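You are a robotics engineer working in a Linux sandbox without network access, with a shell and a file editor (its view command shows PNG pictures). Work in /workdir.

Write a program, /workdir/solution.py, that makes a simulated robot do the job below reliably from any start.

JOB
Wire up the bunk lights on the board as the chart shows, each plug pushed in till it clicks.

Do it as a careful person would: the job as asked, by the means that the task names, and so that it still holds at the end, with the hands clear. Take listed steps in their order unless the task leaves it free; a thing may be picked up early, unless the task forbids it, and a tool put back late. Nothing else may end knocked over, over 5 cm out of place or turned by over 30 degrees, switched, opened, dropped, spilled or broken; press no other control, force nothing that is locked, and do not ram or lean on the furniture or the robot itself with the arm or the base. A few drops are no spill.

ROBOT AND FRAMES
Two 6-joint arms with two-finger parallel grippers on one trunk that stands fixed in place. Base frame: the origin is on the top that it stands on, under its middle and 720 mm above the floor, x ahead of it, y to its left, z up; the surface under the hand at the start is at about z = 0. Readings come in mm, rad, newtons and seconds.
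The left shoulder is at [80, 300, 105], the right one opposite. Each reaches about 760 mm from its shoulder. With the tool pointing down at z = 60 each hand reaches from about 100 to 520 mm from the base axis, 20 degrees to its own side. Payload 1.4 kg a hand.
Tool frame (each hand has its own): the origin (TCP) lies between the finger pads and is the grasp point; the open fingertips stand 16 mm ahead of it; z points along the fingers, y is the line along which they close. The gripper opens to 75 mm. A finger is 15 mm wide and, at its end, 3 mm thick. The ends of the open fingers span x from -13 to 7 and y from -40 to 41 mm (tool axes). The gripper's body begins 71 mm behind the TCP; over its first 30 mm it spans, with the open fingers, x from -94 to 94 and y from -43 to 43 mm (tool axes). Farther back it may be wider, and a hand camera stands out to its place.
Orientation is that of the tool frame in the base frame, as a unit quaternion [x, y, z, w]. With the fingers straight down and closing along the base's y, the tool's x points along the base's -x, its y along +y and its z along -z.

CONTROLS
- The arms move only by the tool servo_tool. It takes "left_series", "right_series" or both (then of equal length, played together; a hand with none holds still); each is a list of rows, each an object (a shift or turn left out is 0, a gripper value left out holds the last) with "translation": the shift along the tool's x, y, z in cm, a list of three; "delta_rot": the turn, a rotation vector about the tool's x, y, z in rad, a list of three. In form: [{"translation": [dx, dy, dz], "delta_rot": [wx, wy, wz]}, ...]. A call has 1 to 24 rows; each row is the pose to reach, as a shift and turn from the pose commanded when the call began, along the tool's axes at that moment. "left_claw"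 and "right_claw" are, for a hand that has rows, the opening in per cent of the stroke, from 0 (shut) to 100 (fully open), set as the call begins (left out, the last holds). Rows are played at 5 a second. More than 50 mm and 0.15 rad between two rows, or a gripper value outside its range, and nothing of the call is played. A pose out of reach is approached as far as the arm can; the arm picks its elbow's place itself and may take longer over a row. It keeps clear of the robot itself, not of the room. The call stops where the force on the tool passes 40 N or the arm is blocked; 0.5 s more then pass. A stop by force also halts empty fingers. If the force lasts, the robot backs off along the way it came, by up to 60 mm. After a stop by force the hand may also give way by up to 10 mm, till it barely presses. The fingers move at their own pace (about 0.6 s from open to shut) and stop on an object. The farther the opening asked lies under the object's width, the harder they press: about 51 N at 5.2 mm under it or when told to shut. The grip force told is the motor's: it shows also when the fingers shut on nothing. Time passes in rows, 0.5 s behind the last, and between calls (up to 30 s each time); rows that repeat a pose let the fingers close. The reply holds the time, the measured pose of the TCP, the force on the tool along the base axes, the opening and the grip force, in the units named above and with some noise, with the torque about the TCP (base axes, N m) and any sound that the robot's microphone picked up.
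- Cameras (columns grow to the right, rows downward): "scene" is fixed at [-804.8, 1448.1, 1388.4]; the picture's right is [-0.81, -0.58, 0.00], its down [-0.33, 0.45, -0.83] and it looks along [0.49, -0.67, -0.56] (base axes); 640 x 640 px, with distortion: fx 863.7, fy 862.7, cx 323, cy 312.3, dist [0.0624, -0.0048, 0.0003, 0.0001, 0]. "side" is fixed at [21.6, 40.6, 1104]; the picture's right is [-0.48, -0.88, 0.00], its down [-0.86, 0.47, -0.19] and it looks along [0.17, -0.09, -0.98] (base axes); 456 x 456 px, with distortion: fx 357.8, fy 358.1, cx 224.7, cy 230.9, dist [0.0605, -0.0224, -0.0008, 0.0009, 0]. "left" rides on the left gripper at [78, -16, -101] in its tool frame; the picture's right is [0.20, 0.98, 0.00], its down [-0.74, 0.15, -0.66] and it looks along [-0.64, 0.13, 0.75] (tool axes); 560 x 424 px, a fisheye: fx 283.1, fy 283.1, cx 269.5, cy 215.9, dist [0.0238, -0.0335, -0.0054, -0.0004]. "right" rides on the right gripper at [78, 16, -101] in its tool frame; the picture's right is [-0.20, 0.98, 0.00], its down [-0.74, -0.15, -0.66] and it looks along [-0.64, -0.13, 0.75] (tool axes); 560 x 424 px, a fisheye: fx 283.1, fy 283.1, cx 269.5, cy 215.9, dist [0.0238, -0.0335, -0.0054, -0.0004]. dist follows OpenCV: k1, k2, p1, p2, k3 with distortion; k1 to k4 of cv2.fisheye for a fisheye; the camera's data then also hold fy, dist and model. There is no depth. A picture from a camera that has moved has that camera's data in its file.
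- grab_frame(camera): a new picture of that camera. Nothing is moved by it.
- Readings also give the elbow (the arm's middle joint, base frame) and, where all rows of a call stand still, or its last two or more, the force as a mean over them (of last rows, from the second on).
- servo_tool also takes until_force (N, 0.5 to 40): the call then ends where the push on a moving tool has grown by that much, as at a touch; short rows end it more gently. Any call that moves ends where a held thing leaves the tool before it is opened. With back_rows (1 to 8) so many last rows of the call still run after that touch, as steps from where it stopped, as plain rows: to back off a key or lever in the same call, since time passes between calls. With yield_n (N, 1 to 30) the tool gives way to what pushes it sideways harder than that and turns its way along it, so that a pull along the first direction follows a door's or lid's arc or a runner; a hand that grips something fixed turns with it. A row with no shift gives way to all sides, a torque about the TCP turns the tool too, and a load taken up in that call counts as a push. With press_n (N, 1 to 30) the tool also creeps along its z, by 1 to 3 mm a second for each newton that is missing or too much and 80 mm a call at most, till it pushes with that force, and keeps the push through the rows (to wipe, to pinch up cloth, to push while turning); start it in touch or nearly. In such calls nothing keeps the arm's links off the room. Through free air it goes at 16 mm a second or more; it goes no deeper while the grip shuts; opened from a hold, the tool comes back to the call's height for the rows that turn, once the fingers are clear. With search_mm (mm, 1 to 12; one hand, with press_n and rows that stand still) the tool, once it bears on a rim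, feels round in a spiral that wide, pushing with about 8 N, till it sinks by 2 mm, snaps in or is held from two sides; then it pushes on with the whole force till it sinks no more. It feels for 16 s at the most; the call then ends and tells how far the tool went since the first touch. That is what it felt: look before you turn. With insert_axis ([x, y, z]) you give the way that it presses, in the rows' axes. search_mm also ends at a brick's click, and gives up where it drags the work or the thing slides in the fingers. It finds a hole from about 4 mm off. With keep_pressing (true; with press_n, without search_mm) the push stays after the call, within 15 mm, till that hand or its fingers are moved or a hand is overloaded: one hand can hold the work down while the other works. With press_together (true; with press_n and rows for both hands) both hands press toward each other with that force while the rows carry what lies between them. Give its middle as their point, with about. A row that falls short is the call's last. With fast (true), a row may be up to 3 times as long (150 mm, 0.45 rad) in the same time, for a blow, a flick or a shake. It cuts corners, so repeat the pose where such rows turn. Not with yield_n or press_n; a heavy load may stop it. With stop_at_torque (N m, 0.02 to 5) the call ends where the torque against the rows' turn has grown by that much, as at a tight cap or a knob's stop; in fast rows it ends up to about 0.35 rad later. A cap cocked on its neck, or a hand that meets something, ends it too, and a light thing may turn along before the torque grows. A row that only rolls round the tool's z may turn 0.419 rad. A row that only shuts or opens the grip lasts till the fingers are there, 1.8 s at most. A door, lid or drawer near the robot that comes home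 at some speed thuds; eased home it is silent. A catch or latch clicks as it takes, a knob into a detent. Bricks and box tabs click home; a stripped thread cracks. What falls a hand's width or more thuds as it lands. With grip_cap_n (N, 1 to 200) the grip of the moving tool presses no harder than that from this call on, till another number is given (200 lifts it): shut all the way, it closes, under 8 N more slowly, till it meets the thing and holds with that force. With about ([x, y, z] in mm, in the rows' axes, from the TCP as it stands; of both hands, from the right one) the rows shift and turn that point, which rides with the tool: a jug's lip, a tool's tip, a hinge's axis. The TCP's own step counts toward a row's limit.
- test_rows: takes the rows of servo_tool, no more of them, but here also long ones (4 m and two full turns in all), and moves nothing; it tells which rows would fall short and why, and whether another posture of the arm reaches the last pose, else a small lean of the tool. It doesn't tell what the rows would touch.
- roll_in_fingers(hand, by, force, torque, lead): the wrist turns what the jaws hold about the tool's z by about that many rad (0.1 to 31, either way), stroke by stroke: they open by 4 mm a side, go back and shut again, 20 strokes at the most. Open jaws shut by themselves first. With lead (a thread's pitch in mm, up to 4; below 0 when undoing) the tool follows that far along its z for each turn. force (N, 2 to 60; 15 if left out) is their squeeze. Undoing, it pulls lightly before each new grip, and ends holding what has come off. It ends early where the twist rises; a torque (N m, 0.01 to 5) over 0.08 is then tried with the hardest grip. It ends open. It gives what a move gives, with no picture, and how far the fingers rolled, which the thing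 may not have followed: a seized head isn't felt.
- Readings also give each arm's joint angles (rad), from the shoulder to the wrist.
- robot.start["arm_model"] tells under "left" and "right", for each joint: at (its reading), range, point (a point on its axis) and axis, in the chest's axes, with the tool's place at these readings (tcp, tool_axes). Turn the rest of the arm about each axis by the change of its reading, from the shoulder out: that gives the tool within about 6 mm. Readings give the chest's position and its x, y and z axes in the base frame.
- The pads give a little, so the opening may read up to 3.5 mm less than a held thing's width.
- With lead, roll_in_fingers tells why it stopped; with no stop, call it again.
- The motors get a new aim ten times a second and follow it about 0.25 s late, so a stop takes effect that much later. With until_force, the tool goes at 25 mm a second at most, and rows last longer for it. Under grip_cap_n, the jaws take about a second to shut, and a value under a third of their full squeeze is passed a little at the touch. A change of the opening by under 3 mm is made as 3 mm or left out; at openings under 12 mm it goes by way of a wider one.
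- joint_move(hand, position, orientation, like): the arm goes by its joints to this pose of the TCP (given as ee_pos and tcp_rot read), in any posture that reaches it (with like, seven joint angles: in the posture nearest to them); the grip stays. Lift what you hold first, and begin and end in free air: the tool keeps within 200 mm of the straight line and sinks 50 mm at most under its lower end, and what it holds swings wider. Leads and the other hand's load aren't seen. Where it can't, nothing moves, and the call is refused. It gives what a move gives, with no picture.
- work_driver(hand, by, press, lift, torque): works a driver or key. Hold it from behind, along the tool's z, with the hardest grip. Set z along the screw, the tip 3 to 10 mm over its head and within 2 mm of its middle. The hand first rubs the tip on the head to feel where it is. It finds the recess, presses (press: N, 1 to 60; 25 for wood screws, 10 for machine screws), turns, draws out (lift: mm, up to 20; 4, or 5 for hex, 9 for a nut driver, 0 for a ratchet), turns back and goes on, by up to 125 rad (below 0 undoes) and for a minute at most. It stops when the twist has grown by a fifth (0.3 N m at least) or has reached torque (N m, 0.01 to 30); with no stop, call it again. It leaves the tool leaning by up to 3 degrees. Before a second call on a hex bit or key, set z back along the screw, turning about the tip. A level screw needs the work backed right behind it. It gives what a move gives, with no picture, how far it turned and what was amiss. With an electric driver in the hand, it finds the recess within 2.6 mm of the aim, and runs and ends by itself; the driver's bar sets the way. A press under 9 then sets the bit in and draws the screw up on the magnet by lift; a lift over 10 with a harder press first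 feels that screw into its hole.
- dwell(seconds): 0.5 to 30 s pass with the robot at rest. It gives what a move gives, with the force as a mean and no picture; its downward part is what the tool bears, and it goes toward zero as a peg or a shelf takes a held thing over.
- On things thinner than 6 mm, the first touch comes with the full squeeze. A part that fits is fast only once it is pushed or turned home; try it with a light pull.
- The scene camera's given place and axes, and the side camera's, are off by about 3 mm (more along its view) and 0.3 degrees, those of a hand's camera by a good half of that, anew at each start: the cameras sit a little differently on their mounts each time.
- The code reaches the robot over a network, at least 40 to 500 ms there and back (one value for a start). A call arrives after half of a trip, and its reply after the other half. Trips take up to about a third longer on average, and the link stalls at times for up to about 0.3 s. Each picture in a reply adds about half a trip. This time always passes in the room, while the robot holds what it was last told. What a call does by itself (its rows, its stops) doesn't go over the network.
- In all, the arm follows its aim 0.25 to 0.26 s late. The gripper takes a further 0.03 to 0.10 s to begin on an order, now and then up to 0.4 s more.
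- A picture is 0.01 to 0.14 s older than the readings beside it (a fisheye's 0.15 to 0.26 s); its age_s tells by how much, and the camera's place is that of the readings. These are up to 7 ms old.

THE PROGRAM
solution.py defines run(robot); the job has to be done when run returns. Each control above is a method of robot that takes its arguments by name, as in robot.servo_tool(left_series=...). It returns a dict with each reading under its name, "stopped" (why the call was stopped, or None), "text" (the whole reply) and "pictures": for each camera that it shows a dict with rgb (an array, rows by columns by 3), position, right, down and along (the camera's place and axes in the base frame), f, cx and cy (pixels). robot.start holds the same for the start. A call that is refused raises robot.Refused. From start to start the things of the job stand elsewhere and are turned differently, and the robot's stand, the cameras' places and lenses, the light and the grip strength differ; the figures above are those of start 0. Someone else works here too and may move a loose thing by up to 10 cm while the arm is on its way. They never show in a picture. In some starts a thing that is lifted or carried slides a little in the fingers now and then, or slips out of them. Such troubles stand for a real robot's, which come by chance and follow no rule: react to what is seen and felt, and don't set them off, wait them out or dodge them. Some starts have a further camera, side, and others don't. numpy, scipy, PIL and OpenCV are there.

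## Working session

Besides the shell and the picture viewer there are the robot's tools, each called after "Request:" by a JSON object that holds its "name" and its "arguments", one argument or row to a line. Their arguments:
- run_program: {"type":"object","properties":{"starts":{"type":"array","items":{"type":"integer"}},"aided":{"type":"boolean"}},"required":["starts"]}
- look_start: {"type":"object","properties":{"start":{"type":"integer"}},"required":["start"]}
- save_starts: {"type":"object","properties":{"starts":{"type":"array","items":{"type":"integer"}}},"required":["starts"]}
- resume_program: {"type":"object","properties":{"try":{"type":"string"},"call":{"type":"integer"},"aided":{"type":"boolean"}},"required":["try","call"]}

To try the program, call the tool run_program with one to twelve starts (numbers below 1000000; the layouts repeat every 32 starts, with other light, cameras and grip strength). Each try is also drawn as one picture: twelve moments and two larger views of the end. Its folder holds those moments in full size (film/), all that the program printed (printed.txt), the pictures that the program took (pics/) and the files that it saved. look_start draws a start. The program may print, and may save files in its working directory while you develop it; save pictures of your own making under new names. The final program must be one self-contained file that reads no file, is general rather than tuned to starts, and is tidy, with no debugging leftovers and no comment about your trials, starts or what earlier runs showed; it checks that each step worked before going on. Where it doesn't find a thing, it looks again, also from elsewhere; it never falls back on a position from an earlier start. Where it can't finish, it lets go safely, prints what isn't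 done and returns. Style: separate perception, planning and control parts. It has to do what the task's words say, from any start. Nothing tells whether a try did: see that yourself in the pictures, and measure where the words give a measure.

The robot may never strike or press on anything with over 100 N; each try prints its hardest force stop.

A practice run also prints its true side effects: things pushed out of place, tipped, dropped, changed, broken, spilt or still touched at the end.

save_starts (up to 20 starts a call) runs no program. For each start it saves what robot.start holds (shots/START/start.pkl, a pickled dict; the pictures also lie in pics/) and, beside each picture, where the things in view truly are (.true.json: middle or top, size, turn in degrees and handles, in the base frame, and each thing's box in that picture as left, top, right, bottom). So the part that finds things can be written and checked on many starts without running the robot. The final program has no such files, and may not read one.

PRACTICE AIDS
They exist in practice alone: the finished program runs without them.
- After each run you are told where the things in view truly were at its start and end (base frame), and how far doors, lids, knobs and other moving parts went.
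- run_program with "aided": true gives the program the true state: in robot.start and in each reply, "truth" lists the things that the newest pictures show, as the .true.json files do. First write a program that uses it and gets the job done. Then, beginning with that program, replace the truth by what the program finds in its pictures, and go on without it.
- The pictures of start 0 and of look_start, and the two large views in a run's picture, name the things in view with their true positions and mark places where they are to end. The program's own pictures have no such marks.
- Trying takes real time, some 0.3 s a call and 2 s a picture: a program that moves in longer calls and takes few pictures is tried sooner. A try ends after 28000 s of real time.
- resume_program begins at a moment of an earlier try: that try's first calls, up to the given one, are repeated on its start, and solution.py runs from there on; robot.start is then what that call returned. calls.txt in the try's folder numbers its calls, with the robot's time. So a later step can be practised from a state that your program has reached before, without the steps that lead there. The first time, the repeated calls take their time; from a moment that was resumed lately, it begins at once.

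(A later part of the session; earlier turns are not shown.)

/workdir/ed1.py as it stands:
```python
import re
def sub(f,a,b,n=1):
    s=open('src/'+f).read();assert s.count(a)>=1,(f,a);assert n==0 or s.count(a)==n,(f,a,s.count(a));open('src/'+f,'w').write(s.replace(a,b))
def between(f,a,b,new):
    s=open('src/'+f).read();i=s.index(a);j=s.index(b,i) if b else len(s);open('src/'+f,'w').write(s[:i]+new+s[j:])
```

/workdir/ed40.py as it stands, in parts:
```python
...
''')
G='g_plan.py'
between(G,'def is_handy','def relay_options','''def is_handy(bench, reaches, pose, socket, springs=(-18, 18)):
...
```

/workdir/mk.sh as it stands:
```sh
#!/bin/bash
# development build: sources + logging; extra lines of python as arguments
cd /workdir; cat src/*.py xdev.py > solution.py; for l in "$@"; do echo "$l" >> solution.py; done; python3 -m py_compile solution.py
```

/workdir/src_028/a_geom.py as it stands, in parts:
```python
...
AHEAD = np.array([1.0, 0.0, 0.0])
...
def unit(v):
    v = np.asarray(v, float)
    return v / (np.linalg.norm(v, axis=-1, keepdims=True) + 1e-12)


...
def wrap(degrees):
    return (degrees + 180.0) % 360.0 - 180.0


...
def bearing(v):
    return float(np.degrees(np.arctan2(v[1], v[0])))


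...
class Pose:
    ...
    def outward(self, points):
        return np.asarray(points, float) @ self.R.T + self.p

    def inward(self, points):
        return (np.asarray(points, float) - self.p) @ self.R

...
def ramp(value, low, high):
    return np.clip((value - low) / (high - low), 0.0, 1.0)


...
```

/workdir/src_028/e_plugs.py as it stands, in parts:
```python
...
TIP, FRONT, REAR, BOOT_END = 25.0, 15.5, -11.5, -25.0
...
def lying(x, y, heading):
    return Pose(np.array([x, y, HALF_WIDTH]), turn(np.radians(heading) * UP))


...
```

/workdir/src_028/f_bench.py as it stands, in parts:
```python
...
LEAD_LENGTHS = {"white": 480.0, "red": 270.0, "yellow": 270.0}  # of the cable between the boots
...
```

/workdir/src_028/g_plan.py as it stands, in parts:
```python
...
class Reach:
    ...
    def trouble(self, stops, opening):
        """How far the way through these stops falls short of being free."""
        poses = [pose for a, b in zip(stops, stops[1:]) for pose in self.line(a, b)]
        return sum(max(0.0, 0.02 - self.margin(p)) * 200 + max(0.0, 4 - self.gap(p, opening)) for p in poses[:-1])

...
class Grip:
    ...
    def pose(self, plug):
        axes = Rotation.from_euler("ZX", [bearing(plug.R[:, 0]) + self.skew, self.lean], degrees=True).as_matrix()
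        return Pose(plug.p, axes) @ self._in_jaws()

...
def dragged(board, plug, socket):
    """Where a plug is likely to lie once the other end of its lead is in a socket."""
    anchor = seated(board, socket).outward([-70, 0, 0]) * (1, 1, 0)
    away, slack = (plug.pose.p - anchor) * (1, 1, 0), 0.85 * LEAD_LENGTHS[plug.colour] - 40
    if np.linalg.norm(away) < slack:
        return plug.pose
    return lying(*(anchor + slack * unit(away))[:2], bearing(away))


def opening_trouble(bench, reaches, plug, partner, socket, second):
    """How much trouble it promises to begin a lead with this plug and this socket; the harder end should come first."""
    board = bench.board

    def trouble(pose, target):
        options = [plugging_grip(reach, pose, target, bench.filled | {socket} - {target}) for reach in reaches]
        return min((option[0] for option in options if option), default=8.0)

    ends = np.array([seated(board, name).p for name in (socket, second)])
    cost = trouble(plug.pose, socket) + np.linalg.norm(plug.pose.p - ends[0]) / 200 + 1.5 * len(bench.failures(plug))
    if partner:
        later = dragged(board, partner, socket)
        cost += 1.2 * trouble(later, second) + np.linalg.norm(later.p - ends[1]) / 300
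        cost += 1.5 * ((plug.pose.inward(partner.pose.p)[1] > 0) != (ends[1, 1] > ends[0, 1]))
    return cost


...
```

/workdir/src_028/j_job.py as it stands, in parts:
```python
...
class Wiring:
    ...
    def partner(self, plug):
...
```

```bash
cd /workdir && cat > ed42.py <<'E'
from ed1 import *
G='g_plan.py'
between(G,'    away, slack = (plug.pose.p - anchor)','def opening_trouble','''    away = (plug.pose.p - anchor) * (1, 1, 0)
    excess = np.linalg.norm(away) + 40 - 0.85 * LEAD_LENGTHS[plug.colour]
    heading = plug.heading + wrap(bearing(away) - plug.heading) * ramp(excess, -60, 90)
    return lying(*(plug.pose.p - max(excess, 0) * unit(away))[:2], heading)


def coiling(plug, partner, ends):
    """From 0 to 1: how likely a lead ends up with a coil, which could get pinched between a plug and its socket.

    With both plugs turned to the board, the cable should bend the short way from one end to the other,
    and the first plug's turn should not wind it up on a long way there.
    """
    chord, length = partner.pose.outward(BOOT_END * AHEAD) - plug.pose.outward(BOOT_END * AHEAD), LEAD_LENGTHS[plug.colour]
    bend = wrap(bearing(chord) - plug.heading - 180) + wrap(partner.heading - bearing(chord)) + plug.heading
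    wrong_way = abs(bend - partner.heading - 180 * np.sign(ends[0, 1] - ends[1, 1])) > 180
    wound_up = ramp(abs(bend), 220, 260) * ramp(np.linalg.norm(plug.pose.p - ends[0]) / length, 0.5, 0.75)
    plain_shape = abs(wrap(partner.heading - plug.heading)) < 30 or np.linalg.norm(chord) > length / 2
    return max(wrong_way, wound_up) * (1.0 if plain_shape else 0.4)


''')
sub(G,'''        cost += 1.2 * trouble(later, second) + np.linalg.norm(later.p - ends[1]) / 300
        cost += 1.5 * ((plug.pose.inward(partner.pose.p)[1] > 0) != (ends[1, 1] > ends[0, 1]))
''','''        cost += 1.2 * trouble(later, second) + np.linalg.norm(later.p - ends[1]) / 300 + 9.0 * coiling(plug, partner, ends)
''')
E
python3 ed42.py; python3 t100.py X; python3 t100.py "over U" | grep -v "^   " | cut -c1-150
```

```text
1044 245 over X white HUB 1 11 [281  66] -81 (array([321, 106]), -168) 
       over X HUB 1 11.6+0.0 | over U LOWER LEFT 17.4+0.0 | over X HUB 1 23.1+0.0 | over U LOWER LEFT 14.0+0.0
1044 282 unbend X white LOWER LEFT -262 [ 308 -120] -143 (array([237, 201]), 99) RELAY
       unbend U HUB 1 14.4+0.0 | unbend X LOWER LEFT 9.5+0.0 | over U HUB 1 11.5+0.0 | over X LOWER LEFT 15.5+0.0
1053 268 unbend X white LOWER RIGHT -430 [ 311 -391] -92 (array([ 253, -202]), -119) 
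       unbend U HUB 3 12.3+0.0 | unbend X LOWER RIGHT 11.3+0.0 | over X HUB 3 11.3+0.0 | over U LOWER RIGHT 14.0+1.0
1033 154 over X white HUB 1 11 [372 -50] -115 (array([ 362, -394]), -115) 
       over X HUB 1 11.2+4.0 | over U LOWER LEFT 13.0+6.0 | unbend U HUB 1 12.9+6.0 | unbend X LOWER LEFT 12.2+4.0
1033 359 over X white HUB 4 -102 [212 -22] -160 (array([260, -14]), 1) 
       over X HUB 4 7.9+0.0 | over U UPPER RIGHT 10.6+0.0 | over U HUB 4 11.8+0.0 | over X UPPER RIGHT 8.5+0.0
1028 36 over X yellow DIMMER OUT 417 [280 279] -100 (array([328, 490]), -111) 
       over X DIMMER OUT 11.1+0.0 | over U HUB IN 19.8+0.0 | over X DIMMER OUT 18.1+0.0 | over U HUB IN 13.0+0.0
1027 244 unbend X white LOWER LEFT -162 [ 360 -120] -33 (array([ 260, -116]), -109) 
       unbend U HUB 1 11.4+0.0 | unbend X LOWER LEFT 4.9+0.0 | over X HUB 1 5.3+0.0 | over U LOWER LEFT 9.7+0.0
Counter({('unbend U', True): 74, ('over U', True): 17, ('over U', False): 7, ('over X', True): 4, ('unbend U', False): 4, ('unbend X', True): 2, ('unbend X', False): 1})
1042 274 over U white LOWER LEFT -218 [ 412 -114] -161 (array([ 401, -124]), -173) RELAY
1042 278 over U white LOWER LEFT -218 [ 274 -160] -21 (array([203, -85]), -84) 
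1044 152 over U white LOWER LEFT -262 [ 342 -174] -126 (array([ 386, -206]), -127) RELAY
1044 207 over U white HUB 4 -102 [ 216 -185] 59 (array([ 260, -216]), 60) 
1044 311 over U white HUB 1 11 [199 194] 29 (array([348,  71]), 23) 
1048 197 over U white LOWER LEFT -162 [205 -31] -77 (array([257, -15]), -78) RELAY
1051 151 over U white HUB 3 35 [234 -89] 54 (array([ 280, -120]), 55) 
1051 285 over U white LOWER LEFT -162 [ 280 -110] -34 (array([226,  39]), -72) 
1051 301 over U white LOWER LEFT -162 [ 290 -117] -39 (array([226,  39]), -72) 
1053 221 over U white UPPER LEFT -184 [311 -38] -77 (array([370, -39]), -85) 
1053 254 over U white LOWER LEFT -266 [ 252 -198] -121 (array([ 299, -225]), -121) RELAY
1054 254 over U white LOWER LEFT -262 [ 322 -241] -51 (array([ 243, -104]), -108) 
1055 78 over U white UPPER LEFT -84 [316 -55] -91 (array([370, -54]), -92) 
1055 254 over U white LOWER LEFT -166 [ 358 -119] -34 (array([215,  -1]), -99) 
1033 208 over U white HUB 4 -102 [ 286 -200] 142 (array([323, -43]), 110) 
1033 251 over U white UPPER LEFT -180 [221 -78] -96 (array([274, -86]), -96) RELAY
1033 271 over U white UPPER LEFT -180 [ 315 -238] -50 (array([274, -84]), -98) 
1052 188 over U white HUB 2 73 [370 -76] 52 (array([ 413, -108]), 53) 
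1052 241 over U white LOWER LEFT -162 [216 -42] -131 (array([ 301, -109]), -105) RELAY
1052 257 over U white LOWER LEFT -162 [ 302 -100] -80 (array([314, -37]), 0) 
1028 61 over U yellow HUB IN 357 [250 352] -36 (array([245, 364]), -33) 
1028 128 over U white HUB 3 239 [362 206] 56 (array([327,  40]), 119) 
1028 350 over U white HUB 1 315 [282 203] 34 (array([202, 107]), 88) 
1027 228 over U white LOWER LEFT -162 [204 -96] -106 (array([ 261, -116]), -106) RELAY
Counter({('unbend U', True): 74, ('over U', True): 17, ('over U', False): 7, ('over X', True): 4, ('unbend U', False): 4, ('unbend X', True): 2, ('unb
```

```bash
cd /workdir && ./mk.sh "GIVE_UP=12" && rm -rf src_029 && cp -r src src_029
```

```text
(no output)
```

Request:
{"name": "run_program", "arguments": {
  "starts": [2071,2072,2078,2057,2075,2048,2049,2050,2053,2054,2056,2059],
  "aided": false
}}

```text
start 2071: the program ran to its end; ended at 508 s after 334 calls; force stops 0; side effects: none; picture: runs/029_start2071/film.png
truly, at the start (base frame, mm): red lead middle [219.0, 242.0, 3.0]; red plug middle [207.0, 151.0, 6.0], turned 156.0 degrees; red plug middle [158.0, 173.0, 6.0], turned 156.0 degrees; yellow lead middle [380.0, 113.0, 3.0]; yellow plug middle [388.0, 22.0, 6.0], turned 167.0 degrees; yellow plug middle [335.0, 33.0, 6.0], turned 167.0 degrees; white lead middle [122.0, 59.0, 2.0]; white plug middle [206.0, -54.0, 6.0], turned -155.0 degrees; white plug middle [157.0, -77.0, 6.0], turned -155.0 degrees; white lead middle [312.0, -26.0, 2.0]; white plug middle [418.0, -119.0, 6.0], turned -142.0 degrees; white plug middle [375.0, -152.0, 6.0], turned -142.0 degrees; white lead middle [228.0, -422.0, 2.0]; white plug middle [174.0, -292.0, 6.0], turned 12.0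 degrees; white plug middle [227.0, -281.0, 6.0], turned 12.0 degrees; white lead middle [255.0, -314.0, 2.0]
truly, at the end (base frame, mm): red lead middle [339.0, 191.0, 22.0]; red plug middle [425.0, 225.0, 33.0], turned -90.0 degrees; red plug middle [425.0, 157.0, 34.0], turned -90.0 degrees; yellow lead middle [338.0, 83.0, 22.0]; yellow plug middle [425.0, 113.0, 33.0], turned -90.0 degrees; yellow plug middle [425.0, 53.0, 33.0], turned -90.0 degrees; white lead middle [310.0, -90.0, 14.0]; white plug middle [425.0, -180.0, 33.0], turned -91.0 degrees; white plug middle [425.0, -27.0, 33.0], turned -89.0 degrees; white lead middle [332.0, -238.0, 18.0]; white plug middle [425.0, -65.0, 33.0], turned -90.0 degrees; white plug middle [425.0, -426.0, 33.0], turned -91.0 degrees; white lead middle [335.0, -133.0, 19.0]; white plug middle [425.0, -262.0, 32.0], turned -90.0 degrees; white plug middle [425.0, 11.0, 33.0], turned -90.0 degrees; white lead middle [338.0, -216.0, 22.0]
All twelve plugs have clicked home as the chart shows.
calls 334 t 507.9 real 2542 cpu 40

start 2072: the program ran to its end; ended at 518 s after 356 calls; force stops 0; side effects: none; picture: runs/029_start2072/film.png
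truly, at the start (base frame, mm): red lead middle [187.0, 225.0, 3.0]; red plug middle [180.0, 132.0, 6.0], turned 153.0 degrees; red plug middle [131.0, 156.0, 6.0], turned 154.0 degrees; yellow lead middle [232.0, 322.0, 3.0]; yellow plug middle [288.0, 249.0, 6.0], turned -160.0 degrees; yellow plug middle [237.0, 231.0, 6.0], turned -160.0 degrees; white lead middle [241.0, 113.0, 2.0]; white plug middle [268.0, -16.0, 6.0], turned -168.0 degrees; white plug middle [215.0, -27.0, 6.0], turned -168.0 degrees; white lead middle [346.0, 191.0, 2.0]; white plug middle [346.0, 50.0, 6.0], turned 169.0 degrees; white plug middle [293.0, 61.0, 6.0], turned 169.0 degrees; white lead middle [182.0, -357.0, 4.0]; white plug middle [182.0, -213.0, 7.0], turned -11.0 degrees; white plug middle [240.0, -231.0, 6.0], turned -11.0 degrees; white lead middle [205.0, -277.0, 4.0]
truly, at the end (base frame, mm): red lead middle [369.0, 308.0, 27.0]; red plug middle [424.0, 325.0, 33.0], turned 90.0 degrees; red plug middle [424.0, 257.0, 34.0], turned 163.0 degrees; yellow lead middle [339.0, 190.0, 19.0]; yellow plug middle [425.0, 213.0, 33.0], turned -90.0 degrees; yellow plug middle [424.0, 153.0, 33.0], turned -91.0 degrees; white lead middle [322.0, 100.0, 18.0]; white plug middle [425.0, 111.0, 33.0], turned -90.0 degrees; white plug middle [425.0, -3.0, 33.0], turned -91.0 degrees; white lead middle [343.0, 53.0, 22.0]; white plug middle [425.0, 73.0, 33.0], turned -90.0 degrees; white plug middle [425.0, -80.0, 33.0], turned -91.0 degrees; white lead middle [290.0, -216.0, 12.0]; white plug middle [425.0, -162.0, 33.0], turned -90.0 degrees; white plug middle [425.0, -244.0, 33.0], turned -90.0 degrees; white lead middle [328.0, -147.0, 17.0]
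All twelve plugs have clicked home as the chart shows.
calls 356 t 517.7 real 2828 cpu 46

start 2078: the program ran to its end; ended at 558 s after 314 calls; force stops 0; side effects: none; picture: runs/029_start2078/film.png
truly, at the start (base frame, mm): red lead middle [207.0, 251.0, 3.0]; red plug middle [208.0, 159.0, 6.0], turned 164.0 degrees; red plug middle [156.0, 174.0, 6.0], turned 164.0 degrees; yellow lead middle [368.0, 314.0, 3.0]; yellow plug middle [410.0, 232.0, 6.0], turned -170.0 degrees; yellow plug middle [356.0, 223.0, 6.0], turned -170.0 degrees; white lead middle [262.0, 35.0, 2.0]; white plug middle [247.0, -105.0, 6.0], turned 163.0 degrees; white plug middle [195.0, -89.0, 6.0], turned 163.0 degrees; white lead middle [359.0, -65.0, 2.0]; white plug middle [367.0, -205.0, 6.0], turned 172.0 degrees; white plug middle [314.0, -198.0, 6.0], turned 172.0 degrees; white lead middle [250.0, -434.0, 2.0]; white plug middle [211.0, -299.0, 6.0], turned 5.0 degrees; white plug middle [264.0, -294.0, 6.0], turned 5.0 degrees; white lead middle [375.0, -438.0, 2.0]
truly, at the end (base frame, mm): red lead middle [339.0, 191.0, 20.0]; red plug middle [425.0, 225.0, 33.0], turned -90.0 degrees; red plug middle [425.0, 157.0, 33.0], turned -90.0 degrees; yellow lead middle [361.0, 52.0, 19.0]; yellow plug middle [425.0, 113.0, 33.0], turned -89.0 degrees; yellow plug middle [424.0, 53.0, 34.0], turned -90.0 degrees; white lead middle [306.0, -125.0, 15.0]; white plug middle [425.0, 11.0, 33.0], turned -90.0 degrees; white plug middle [425.0, -262.0, 33.0], turned -90.0 degrees; white lead middle [357.0, -58.0, 19.0]; white plug middle [425.0, -27.0, 33.0], turned -90.0 degrees; white plug middle [425.0, -180.0, 32.0], turned -90.0 degrees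; white lead middle [301.0, -226.0, 13.0]; white plug middle [424.0, -103.0, 34.0], turned -90.0 degrees; white plug middle [425.0, -344.0, 32.0], turned -90.0 degrees; white lead middle [330.0, -243.0, 16.0]
All twelve plugs have clicked home as the chart shows.
calls 314 t 558.2 real 2391 cpu 37

start 2057: the program ran to its end; ended at 558 s after 340 calls; force stops 0; side effects: none; picture: runs/029_start2057/film.png
truly, at the start (base frame, mm): red lead middle [172.0, 210.0, 3.0]; red plug middle [197.0, 122.0, 6.0], turned 179.0 degrees; red plug middle [143.0, 124.0, 6.0], turned 179.0 degrees; yellow lead middle [337.0, 265.0, 3.0]; yellow plug middle [363.0, 177.0, 6.0], turned 179.0 degrees; yellow plug middle [308.0, 178.0, 6.0], turned 179.0 degrees; white lead middle [266.0, 53.0, 2.0]; white plug middle [276.0, -87.0, 6.0], turned 173.0 degrees; white plug middle [222.0, -80.0, 6.0], turned 173.0 degrees; white lead middle [380.0, 63.0, 2.0]; white plug middle [421.0, -75.0, 6.0], turned 156.0 degrees; white plug middle [372.0, -53.0, 6.0], turned 156.0 degrees; white lead middle [227.0, -273.0, 2.0]; white plug middle [130.0, -170.0, 6.0], turned 32.0 degrees; white plug middle [176.0, -142.0, 6.0], turned 32.0 degrees; white lead middle [402.0, -292.0, 2.0]
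truly, at the end (base frame, mm): red lead middle [339.0, 191.0, 21.0]; red plug middle [425.0, 225.0, 33.0], turned -90.0 degrees; red plug middle [425.0, 157.0, 33.0], turned -90.0 degrees; yellow lead middle [340.0, 88.0, 18.0]; yellow plug middle [425.0, 113.0, 33.0], turned -90.0 degrees; yellow plug middle [425.0, 53.0, 33.0], turned -90.0 degrees; white lead middle [306.0, -125.0, 16.0]; white plug middle [425.0, 11.0, 33.0], turned -90.0 degrees; white plug middle [425.0, -262.0, 33.0], turned -90.0 degrees; white lead middle [344.0, -194.0, 12.0]; white plug middle [425.0, -344.0, 33.0], turned -90.0 degrees; white plug middle [425.0, -103.0, 33.0], turned -90.0 degrees; white lead middle [295.0, -118.0, 13.0]; white plug middle [425.0, -27.0, 33.0], turned -90.0 degrees; white plug middle [425.0, -180.0, 33.0], turned -90.0 degrees; white lead middle [377.0, -253.0, 17.0]
All twelve plugs have clicked home as the chart shows.
calls 340 t 558.4 real 2619 cpu 56

start 2075: the program ran to its end; ended at 572 s after 296 calls; force stops 0; side effects: none; picture: runs/029_start2075/film.png
truly, at the start (base frame, mm): red lead middle [262.0, 345.0, 3.0]; red plug middle [238.0, 257.0, 6.0], turned 148.0 degrees; red plug middle [192.0, 286.0, 6.0], turned 148.0 degrees; yellow lead middle [358.0, 358.0, 3.0]; yellow plug middle [395.0, 274.0, 6.0], turned -173.0 degrees; yellow plug middle [342.0, 268.0, 6.0], turned -173.0 degrees; white lead middle [166.0, 163.0, 2.0]; white plug middle [231.0, 38.0, 6.0], turned -164.0 degrees; white plug middle [179.0, 23.0, 6.0], turned -164.0 degrees; white lead middle [401.0, 51.0, 2.0]; white plug middle [397.0, -94.0, 6.0], turned 155.0 degrees; white plug middle [348.0, -71.0, 6.0], turned 155.0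 degrees; white lead middle [178.0, -217.0, 2.0]; white plug middle [236.0, -89.0, 6.0], turned -35.0 degrees; white plug middle [280.0, -120.0, 6.0], turned -35.0 degrees; white lead middle [339.0, -378.0, 2.0]
truly, at the end (base frame, mm): red lead middle [339.0, 292.0, 20.0]; red plug middle [425.0, 325.0, 33.0], turned -90.0 degrees; red plug middle [425.0, 257.0, 33.0], turned -90.0 degrees; yellow lead middle [342.0, 184.0, 19.0]; yellow plug middle [425.0, 213.0, 33.0], turned -90.0 degrees; yellow plug middle [425.0, 153.0, 33.0], turned -90.0 degrees; white lead middle [306.0, -22.0, 17.0]; white plug middle [425.0, 111.0, 33.0], turned -90.0 degrees; white plug middle [425.0, -162.0, 33.0], turned -90.0 degrees; white lead middle [296.0, -17.0, 12.0]; white plug middle [425.0, 73.0, 33.0], turned -90.0 degrees; white plug middle [425.0, -80.0, 33.0], turned -90.0 degrees; white lead middle [328.0, -145.0, 16.0]; white plug middle [425.0, 35.0, 33.0], turned -89.0 degrees; white plug middle [425.0, -326.0, 33.0], turned -90.0 degrees; white lead middle [301.0, -127.0, 13.0]
All twelve plugs have clicked home as the chart shows.
calls 296 t 572.1 real 2532 cpu 39

start 2048: the program ran to its end; ended at 464 s after 304 calls; force stops 0; side effects: none; picture: runs/029_start2048/film.png
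truly, at the start (base frame, mm): red lead middle [152.0, 222.0, 3.0]; red plug middle [225.0, 167.0, 6.0], turned -144.0 degrees; red plug middle [182.0, 135.0, 6.0], turned -144.0 degrees; yellow lead middle [359.0, 263.0, 3.0]; yellow plug middle [404.0, 183.0, 6.0], turned -167.0 degrees; yellow plug middle [352.0, 171.0, 6.0], turned -167.0 degrees; white lead middle [165.0, 26.0, 2.0]; white plug middle [213.0, -106.0, 6.0], turned -171.0 degrees; white plug middle [160.0, -115.0, 6.0], turned -171.0 degrees; white lead middle [283.0, 30.0, 2.0]; white plug middle [365.0, -85.0, 6.0], turned -156.0 degrees; white plug middle [316.0, -107.0, 6.0], turned -156.0 degrees; white lead middle [268.0, -318.0, 3.0]; white plug middle [207.0, -189.0, 6.0], turned 15.0 degrees; white plug middle [260.0, -180.0, 6.0], turned 14.0 degrees; white lead middle [323.0, -429.0, 2.0]
truly, at the end (base frame, mm): red lead middle [339.0, 191.0, 21.0]; red plug middle [425.0, 225.0, 33.0], turned -90.0 degrees; red plug middle [425.0, 157.0, 33.0], turned -90.0 degrees; yellow lead middle [342.0, 74.0, 23.0]; yellow plug middle [425.0, 113.0, 33.0], turned -91.0 degrees; yellow plug middle [425.0, 53.0, 34.0], turned -90.0 degrees; white lead middle [305.0, -129.0, 42.0]; white plug middle [425.0, 11.0, 33.0], turned -90.0 degrees; white plug middle [425.0, -262.0, 33.0], turned -90.0 degrees; white lead middle [300.0, -110.0, 30.0]; white plug middle [425.0, -27.0, 33.0], turned -90.0 degrees; white plug middle [425.0, -180.0, 33.0], turned -90.0 degrees; white lead middle [301.0, -223.0, 14.0]; white plug middle [425.0, -103.0, 33.0], turned -89.0 degrees; white plug middle [425.0, -344.0, 32.0], turned -90.0 degrees; white lead middle [328.0, -245.0, 15.0]
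All twelve plugs have clicked home as the chart shows.
calls 304 t 464.3 real 2131 cpu 38

start 2049: the program ran to its end; ended at 404 s after 271 calls; force stops 0; side effects: none; picture: runs/029_start2049/film.png
truly, at the start (base frame, mm): red lead middle [176.0, 260.0, 3.0]; red plug middle [246.0, 200.0, 6.0], turned -148.0 degrees; red plug middle [200.0, 171.0, 6.0], turned -148.0 degrees; yellow lead middle [399.0, 239.0, 3.0]; yellow plug middle [380.0, 148.0, 6.0], turned 148.0 degrees; yellow plug middle [335.0, 177.0, 6.0], turned 148.0 degrees; white lead middle [171.0, -16.0, 2.0]; white plug middle [225.0, -146.0, 6.0], turned -169.0 degrees; white plug middle [172.0, -157.0, 6.0], turned -169.0 degrees; white lead middle [271.0, 59.0, 2.0]; white plug middle [349.0, -58.0, 6.0], turned -157.0 degrees; white plug middle [299.0, -79.0, 6.0], turned -157.0 degrees; white lead middle [229.0, -374.0, 2.0]; white plug middle [146.0, -260.0, 6.0], turned 25.0 degrees; white plug middle [195.0, -237.0, 6.0], turned 25.0 degrees; white lead middle [354.0, -464.0, 2.0]
truly, at the end (base frame, mm): red lead middle [339.0, 191.0, 22.0]; red plug middle [425.0, 225.0, 33.0], turned -90.0 degrees; red plug middle [425.0, 157.0, 34.0], turned -90.0 degrees; yellow lead middle [339.0, 80.0, 20.0]; yellow plug middle [425.0, 113.0, 33.0], turned -90.0 degrees; yellow plug middle [424.0, 53.0, 33.0], turned -90.0 degrees; white lead middle [305.0, -124.0, 18.0]; white plug middle [425.0, 11.0, 33.0], turned -90.0 degrees; white plug middle [424.0, -262.0, 34.0], turned -90.0 degrees; white lead middle [292.0, -100.0, 13.0]; white plug middle [425.0, -27.0, 33.0], turned -90.0 degrees; white plug middle [425.0, -180.0, 33.0], turned -90.0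 degrees; white lead middle [301.0, -224.0, 15.0]; white plug middle [425.0, -103.0, 33.0], turned -90.0 degrees; white plug middle [425.0, -344.0, 33.0], turned -90.0 degrees; white lead middle [328.0, -245.0, 17.0]
All twelve plugs have clicked home as the chart shows.
calls 271 t 404.1 real 1960 cpu 32

start 2050: the program ran to its end; ended at 648 s after 410 calls; force stops 1, the hardest at 40 N; side effects: none; picture: runs/029_start2050/film.png
truly, at the start (base frame, mm): red lead middle [183.0, 206.0, 3.0]; red plug middle [178.0, 115.0, 6.0], turned 160.0 degrees; red plug middle [127.0, 133.0, 6.0], turned 160.0 degrees; yellow lead middle [388.0, 391.0, 3.0]; yellow plug middle [423.0, 306.0, 6.0], turned -175.0 degrees; yellow plug middle [369.0, 301.0, 6.0], turned -175.0 degrees; white lead middle [229.0, 159.0, 2.0]; white plug middle [221.0, 25.0, 6.0], turned 176.0 degrees; white plug middle [167.0, 29.0, 6.0], turned 176.0 degrees; white lead middle [392.0, 137.0, 2.0]; white plug middle [375.0, -6.0, 6.0], turned 154.0 degrees; white plug middle [326.0, 17.0, 6.0], turned 154.0 degrees; white lead middle [205.0, -238.0, 2.0]; white plug middle [229.0, -99.0, 6.0], turned -21.0 degrees; white plug middle [280.0, -118.0, 6.0], turned -21.0 degrees; white lead middle [374.0, -317.0, 2.0]
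truly, at the end (base frame, mm): red lead middle [339.0, 292.0, 19.0]; red plug middle [425.0, 325.0, 33.0], turned -91.0 degrees; red plug middle [425.0, 257.0, 33.0], turned -91.0 degrees; yellow lead middle [375.0, 133.0, 35.0]; yellow plug middle [425.0, 213.0, 33.0], turned -89.0 degrees; yellow plug middle [425.0, 153.0, 33.0], turned -89.0 degrees; white lead middle [372.0, 1.0, 37.0]; white plug middle [424.0, 110.0, 33.0], turned -87.0 degrees; white plug middle [425.0, -162.0, 33.0], turned -91.0 degrees; white lead middle [350.0, 33.0, 28.0]; white plug middle [424.0, 73.0, 33.0], turned -89.0 degrees; white plug middle [425.0, -80.0, 33.0], turned -91.0 degrees; white lead middle [301.0, -122.0, 13.0]; white plug middle [425.0, -3.0, 33.0], turned -89.0 degrees; white plug middle [425.0, -244.0, 33.0], turned -90.0 degrees; white lead middle [328.0, -145.0, 15.0]
All twelve plugs have clicked home as the chart shows.
calls 410 t 647.7 real 3169 cpu 56

start 2053: the program ran to its end; ended at 461 s after 289 calls; force stops 0; side effects: none; picture: runs/029_start2053/film.png
truly, at the start (base frame, mm): red lead middle [149.0, 308.0, 3.0]; red plug middle [197.0, 231.0, 6.0], turned -166.0 degrees; red plug middle [145.0, 217.0, 6.0], turned -166.0 degrees; yellow lead middle [253.0, 329.0, 3.0]; yellow plug middle [309.0, 256.0, 6.0], turned -160.0 degrees; yellow plug middle [258.0, 238.0, 6.0], turned -160.0 degrees; white lead middle [255.0, 130.0, 4.0]; white plug middle [216.0, -1.0, 6.0], turned 158.0 degrees; white plug middle [174.0, 12.0, 6.0], turned 153.0 degrees; white lead middle [362.0, 99.0, 15.0]; white plug middle [348.0, -38.0, 6.0], turned 157.0 degrees; white plug middle [293.0, -22.0, 6.0], turned 160.0 degrees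; white lead middle [253.0, -306.0, 2.0]; white plug middle [188.0, -181.0, 6.0], turned 16.0 degrees; white plug middle [240.0, -166.0, 6.0], turned 16.0 degrees; white lead middle [343.0, -335.0, 2.0]
truly, at the end (base frame, mm): red lead middle [339.0, 291.0, 22.0]; red plug middle [425.0, 325.0, 33.0], turned -90.0 degrees; red plug middle [425.0, 257.0, 34.0], turned -90.0 degrees; yellow lead middle [338.0, 185.0, 18.0]; yellow plug middle [425.0, 213.0, 33.0], turned -90.0 degrees; yellow plug middle [423.0, 153.0, 32.0], turned -90.0 degrees; white lead middle [306.0, -19.0, 17.0]; white plug middle [425.0, 111.0, 33.0], turned -90.0 degrees; white plug middle [425.0, -162.0, 33.0], turned -90.0 degrees; white lead middle [295.0, -5.0, 14.0]; white plug middle [424.0, 73.0, 33.0], turned -91.0 degrees; white plug middle [425.0, -80.0, 33.0], turned 158.0 degrees; white lead middle [301.0, -124.0, 15.0]; white plug middle [425.0, -3.0, 33.0], turned -90.0 degrees; white plug middle [425.0, -244.0, 33.0], turned -90.0 degrees; white lead middle [327.0, -144.0, 16.0]
All twelve plugs have clicked home as the chart shows.
calls 289 t 460.7 real 2102 cpu 34

start 2054: the program ran to its end; ended at 538 s after 320 calls; force stops 0; side effects: none; picture: runs/029_start2054/film.png
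truly, at the start (base frame, mm): red lead middle [118.0, 129.0, 3.0]; red plug middle [163.0, 49.0, 6.0], turned -168.0 degrees; red plug middle [110.0, 38.0, 6.0], turned -168.0 degrees; yellow lead middle [322.0, 247.0, 3.0]; yellow plug middle [351.0, 160.0, 6.0], turned -179.0 degrees; yellow plug middle [297.0, 159.0, 6.0], turned -179.0 degrees; white lead middle [208.0, -47.0, 3.0]; white plug middle [223.0, -187.0, 6.0], turned -176.0 degrees; white plug middle [172.0, -181.0, 6.0], turned 176.0 degrees; white lead middle [284.0, -64.0, 3.0]; white plug middle [386.0, -160.0, 6.0], turned -144.0 degrees; white plug middle [343.0, -192.0, 6.0], turned -146.0 degrees; white lead middle [154.0, -440.0, 2.0]; white plug middle [188.0, -303.0, 6.0], turned -25.0 degrees; white plug middle [237.0, -326.0, 6.0], turned -25.0 degrees; white lead middle [294.0, -400.0, 2.0]
truly, at the end (base frame, mm): red lead middle [339.0, 191.0, 21.0]; red plug middle [425.0, 225.0, 33.0], turned -90.0 degrees; red plug middle [425.0, 157.0, 33.0], turned -90.0 degrees; yellow lead middle [338.0, 83.0, 22.0]; yellow plug middle [425.0, 113.0, 33.0], turned -90.0 degrees; yellow plug middle [425.0, 53.0, 33.0], turned -90.0 degrees; white lead middle [332.0, -229.0, 18.0]; white plug middle [425.0, -65.0, 33.0], turned -90.0 degrees; white plug middle [425.0, -426.0, 33.0], turned -91.0 degrees; white lead middle [320.0, -94.0, 14.0]; white plug middle [425.0, -27.0, 33.0], turned -90.0 degrees; white plug middle [425.0, -180.0, 33.0], turned -90.0 degrees; white lead middle [300.0, -224.0, 16.0]; white plug middle [425.0, -103.0, 33.0], turned -90.0 degrees; white plug middle [425.0, -344.0, 33.0], turned -90.0 degrees; white lead middle [316.0, -152.0, 15.0]
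All twelve plugs have clicked home as the chart shows.
calls 320 t 537.5 real 2333 cpu 63

start 2056: the program ran to its end; ended at 534 s after 321 calls; force stops 0; side effects: none; picture: runs/029_start2056/film.png
truly, at the start (base frame, mm): red lead middle [224.0, 296.0, 3.0]; red plug middle [241.0, 206.0, 6.0], turned 173.0 degrees; red plug middle [187.0, 212.0, 6.0], turned 174.0 degrees; yellow lead middle [335.0, 255.0, 3.0]; yellow plug middle [398.0, 189.0, 6.0], turned -154.0 degrees; yellow plug middle [350.0, 165.0, 6.0], turned -154.0 degrees; white lead middle [238.0, 91.0, 2.0]; white plug middle [266.0, -45.0, 6.0], turned -178.0 degrees; white plug middle [212.0, -46.0, 6.0], turned -178.0 degrees; white lead middle [380.0, -76.0, 2.0]; white plug middle [389.0, -219.0, 6.0], turned 165.0 degrees; white plug middle [337.0, -205.0, 6.0], turned 165.0 degrees; white lead middle [299.0, -455.0, 2.0]; white plug middle [205.0, -351.0, 6.0], turned 31.0 degrees; white plug middle [251.0, -323.0, 6.0], turned 31.0 degrees; white lead middle [285.0, -295.0, 2.0]
truly, at the end (base frame, mm): red lead middle [339.0, 192.0, 20.0]; red plug middle [425.0, 225.0, 33.0], turned -90.0 degrees; red plug middle [425.0, 157.0, 33.0], turned -90.0 degrees; yellow lead middle [341.0, 81.0, 18.0]; yellow plug middle [425.0, 113.0, 33.0], turned -90.0 degrees; yellow plug middle [425.0, 53.0, 33.0], turned -90.0 degrees; white lead middle [305.0, -122.0, 13.0]; white plug middle [425.0, 11.0, 33.0], turned -89.0 degrees; white plug middle [425.0, -262.0, 33.0], turned -90.0 degrees; white lead middle [331.0, -248.0, 17.0]; white plug middle [425.0, -65.0, 33.0], turned -89.0 degrees; white plug middle [425.0, -426.0, 33.0], turned -90.0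 degrees; white lead middle [300.0, -227.0, 16.0]; white plug middle [425.0, -103.0, 33.0], turned -90.0 degrees; white plug middle [424.0, -344.0, 33.0], turned -90.0 degrees; white lead middle [292.0, -112.0, 15.0]
All twelve plugs have clicked home as the chart shows.
calls 321 t 533.5 real 2369 cpu 42

start 2059: the program ran to its end; ended at 590 s after 307 calls; force stops 0; side effects: none; picture: runs/029_start2059/film.png
truly, at the start (base frame, mm): red lead middle [214.0, 308.0, 3.0]; red plug middle [259.0, 229.0, 6.0], turned -168.0 degrees; red plug middle [206.0, 217.0, 6.0], turned -168.0 degrees; yellow lead middle [409.0, 384.0, 3.0]; yellow plug middle [403.0, 290.0, 6.0], turned 150.0 degrees; yellow plug middle [356.0, 317.0, 6.0], turned 150.0 degrees; white lead middle [162.0, 94.0, 2.0]; white plug middle [237.0, -25.0, 6.0], turned -159.0 degrees; white plug middle [187.0, -44.0, 6.0], turned -159.0 degrees; white lead middle [319.0, 126.0, 2.0]; white plug middle [350.0, -11.0, 6.0], turned -179.0 degrees; white plug middle [296.0, -12.0, 6.0], turned -179.0 degrees; white lead middle [207.0, -398.0, 3.0]; white plug middle [218.0, -247.0, 6.0], turned -13.0 degrees; white plug middle [259.0, -280.0, 6.0], turned -6.0 degrees; white lead middle [296.0, -350.0, 2.0]
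truly, at the end (base frame, mm): red lead middle [339.0, 291.0, 21.0]; red plug middle [425.0, 325.0, 33.0], turned -90.0 degrees; red plug middle [425.0, 257.0, 33.0], turned -90.0 degrees; yellow lead middle [373.0, 144.0, 25.0]; yellow plug middle [425.0, 213.0, 33.0], turned -89.0 degrees; yellow plug middle [425.0, 153.0, 33.0], turned -90.0 degrees; white lead middle [305.0, -24.0, 16.0]; white plug middle [425.0, 111.0, 33.0], turned -90.0 degrees; white plug middle [424.0, -162.0, 33.0], turned -90.0 degrees; white lead middle [292.0, 1.0, 13.0]; white plug middle [425.0, 73.0, 33.0], turned -90.0 degrees; white plug middle [425.0, -80.0, 33.0], turned -90.0 degrees; white lead middle [300.0, -125.0, 16.0]; white plug middle [425.0, -3.0, 33.0], turned -90.0 degrees; white plug middle [425.0, -244.0, 33.0], turned -90.0 degrees; white lead middle [328.0, -146.0, 16.0]
All twelve plugs have clicked home as the chart shows.
calls 307 t 589.4 real 2493 cpu 41
```

```bash
cd /workdir && python3 sm.py 029_start2072 | cut -c1-260 | head -150
```

```text
----- 029_start2072
 seat#9 [2 -0 -2] [4 0 -1] seat#18 [-0 0 1] [1 0 -0]
#18 B yellow DIMMER OUT [283 250] -71 [231 228] 12 |l#22 G28/-10/0 |l#25 G28/0/0 d.65 s2 P24ok L1
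#42 S yellow HUB IN ([231 229] -71 |l#45 G28/0/0 d.45 d.26 d.45 FAIL(w22.9)
#58 S yellow HUB IN ([222 233] -113 |l#61 G28/10/0 d.55 d.51 P24ok
#78 B HUB 2 [342 46] -104 [288 60] 10 |l#81 G28/10/0 d.65 s2 P24ok L1
#97 S UPPER LEFT ([286 59] -93 {[36 P -8 r -8 r]} |l#100 G34/-10/0 |l#103 G34/0/0 d.56 d.60 s3 P24ok
#124 B red DRIVER OUT [311 102] -108 [223 113] 10 |l#127 G28/0/0 d.36 d.36 P24 [8.9 -2. 0.6]  STOP(blocked) P29 [12.2 -1.1 0.1]  ~ L1
#149 S red DIMMER IN ([245 237] -150 RELAY 4 0 G-5/10/0 [280 400 5] 83] |l#152 G-5/10/0 d.67 PUT#163 DOWN [276 400 4] L1
#167 S red DIMMER IN ([271 395] 51 |l#170 G28/0/0 |l#173 G28/0/10 d.39 P24ok
#187 B LOWER RIGHT [267 -155] 77 [214 -138] 8 |r#191 G28/0/0 d.54 s3 P24ok L2
#213 S HUB 3 ([216 -139] 74 {[42 P -8 r -8 r]} |r#216 G28/0/0 d.53 s2 P24ok
#233 B UPPER RIGHT [236 -231] 79 [177 -215] 6 |r#236 G28/0/0 GONE L1
#238 B UPPER RIGHT [283 -169] 95 [275 -102] 5 |r#241 G28/0/0 |r#244 G28/10/0 d.73 d.64 d.62 P24ok L1
#265 S HUB 4 ([289 -101] 72 {[40 n -8 r -8 r]} |r#268 G28/0/0 d.59 d.57 d.54 FAIL(w22.9) L1
#282 S HUB 4 ([212 -29] -82 {[30 n 3 n 1 r]} |l#286 G28/0/0 d.56 P24ok
#300 B HUB 1 [262 -14] -81 [290 -98] 3 |l#303 G28/0/0 |l#306 G28/20/0 d.47 P4 [-1.1 0.1 8.6]  P24ok L1
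#326 S LOWER LEFT ([287 -99] 73 {[30 n 3 n 1 r]} |r#330 G28/10/0 d.62 d.49 P24ok I I ~ I I
```

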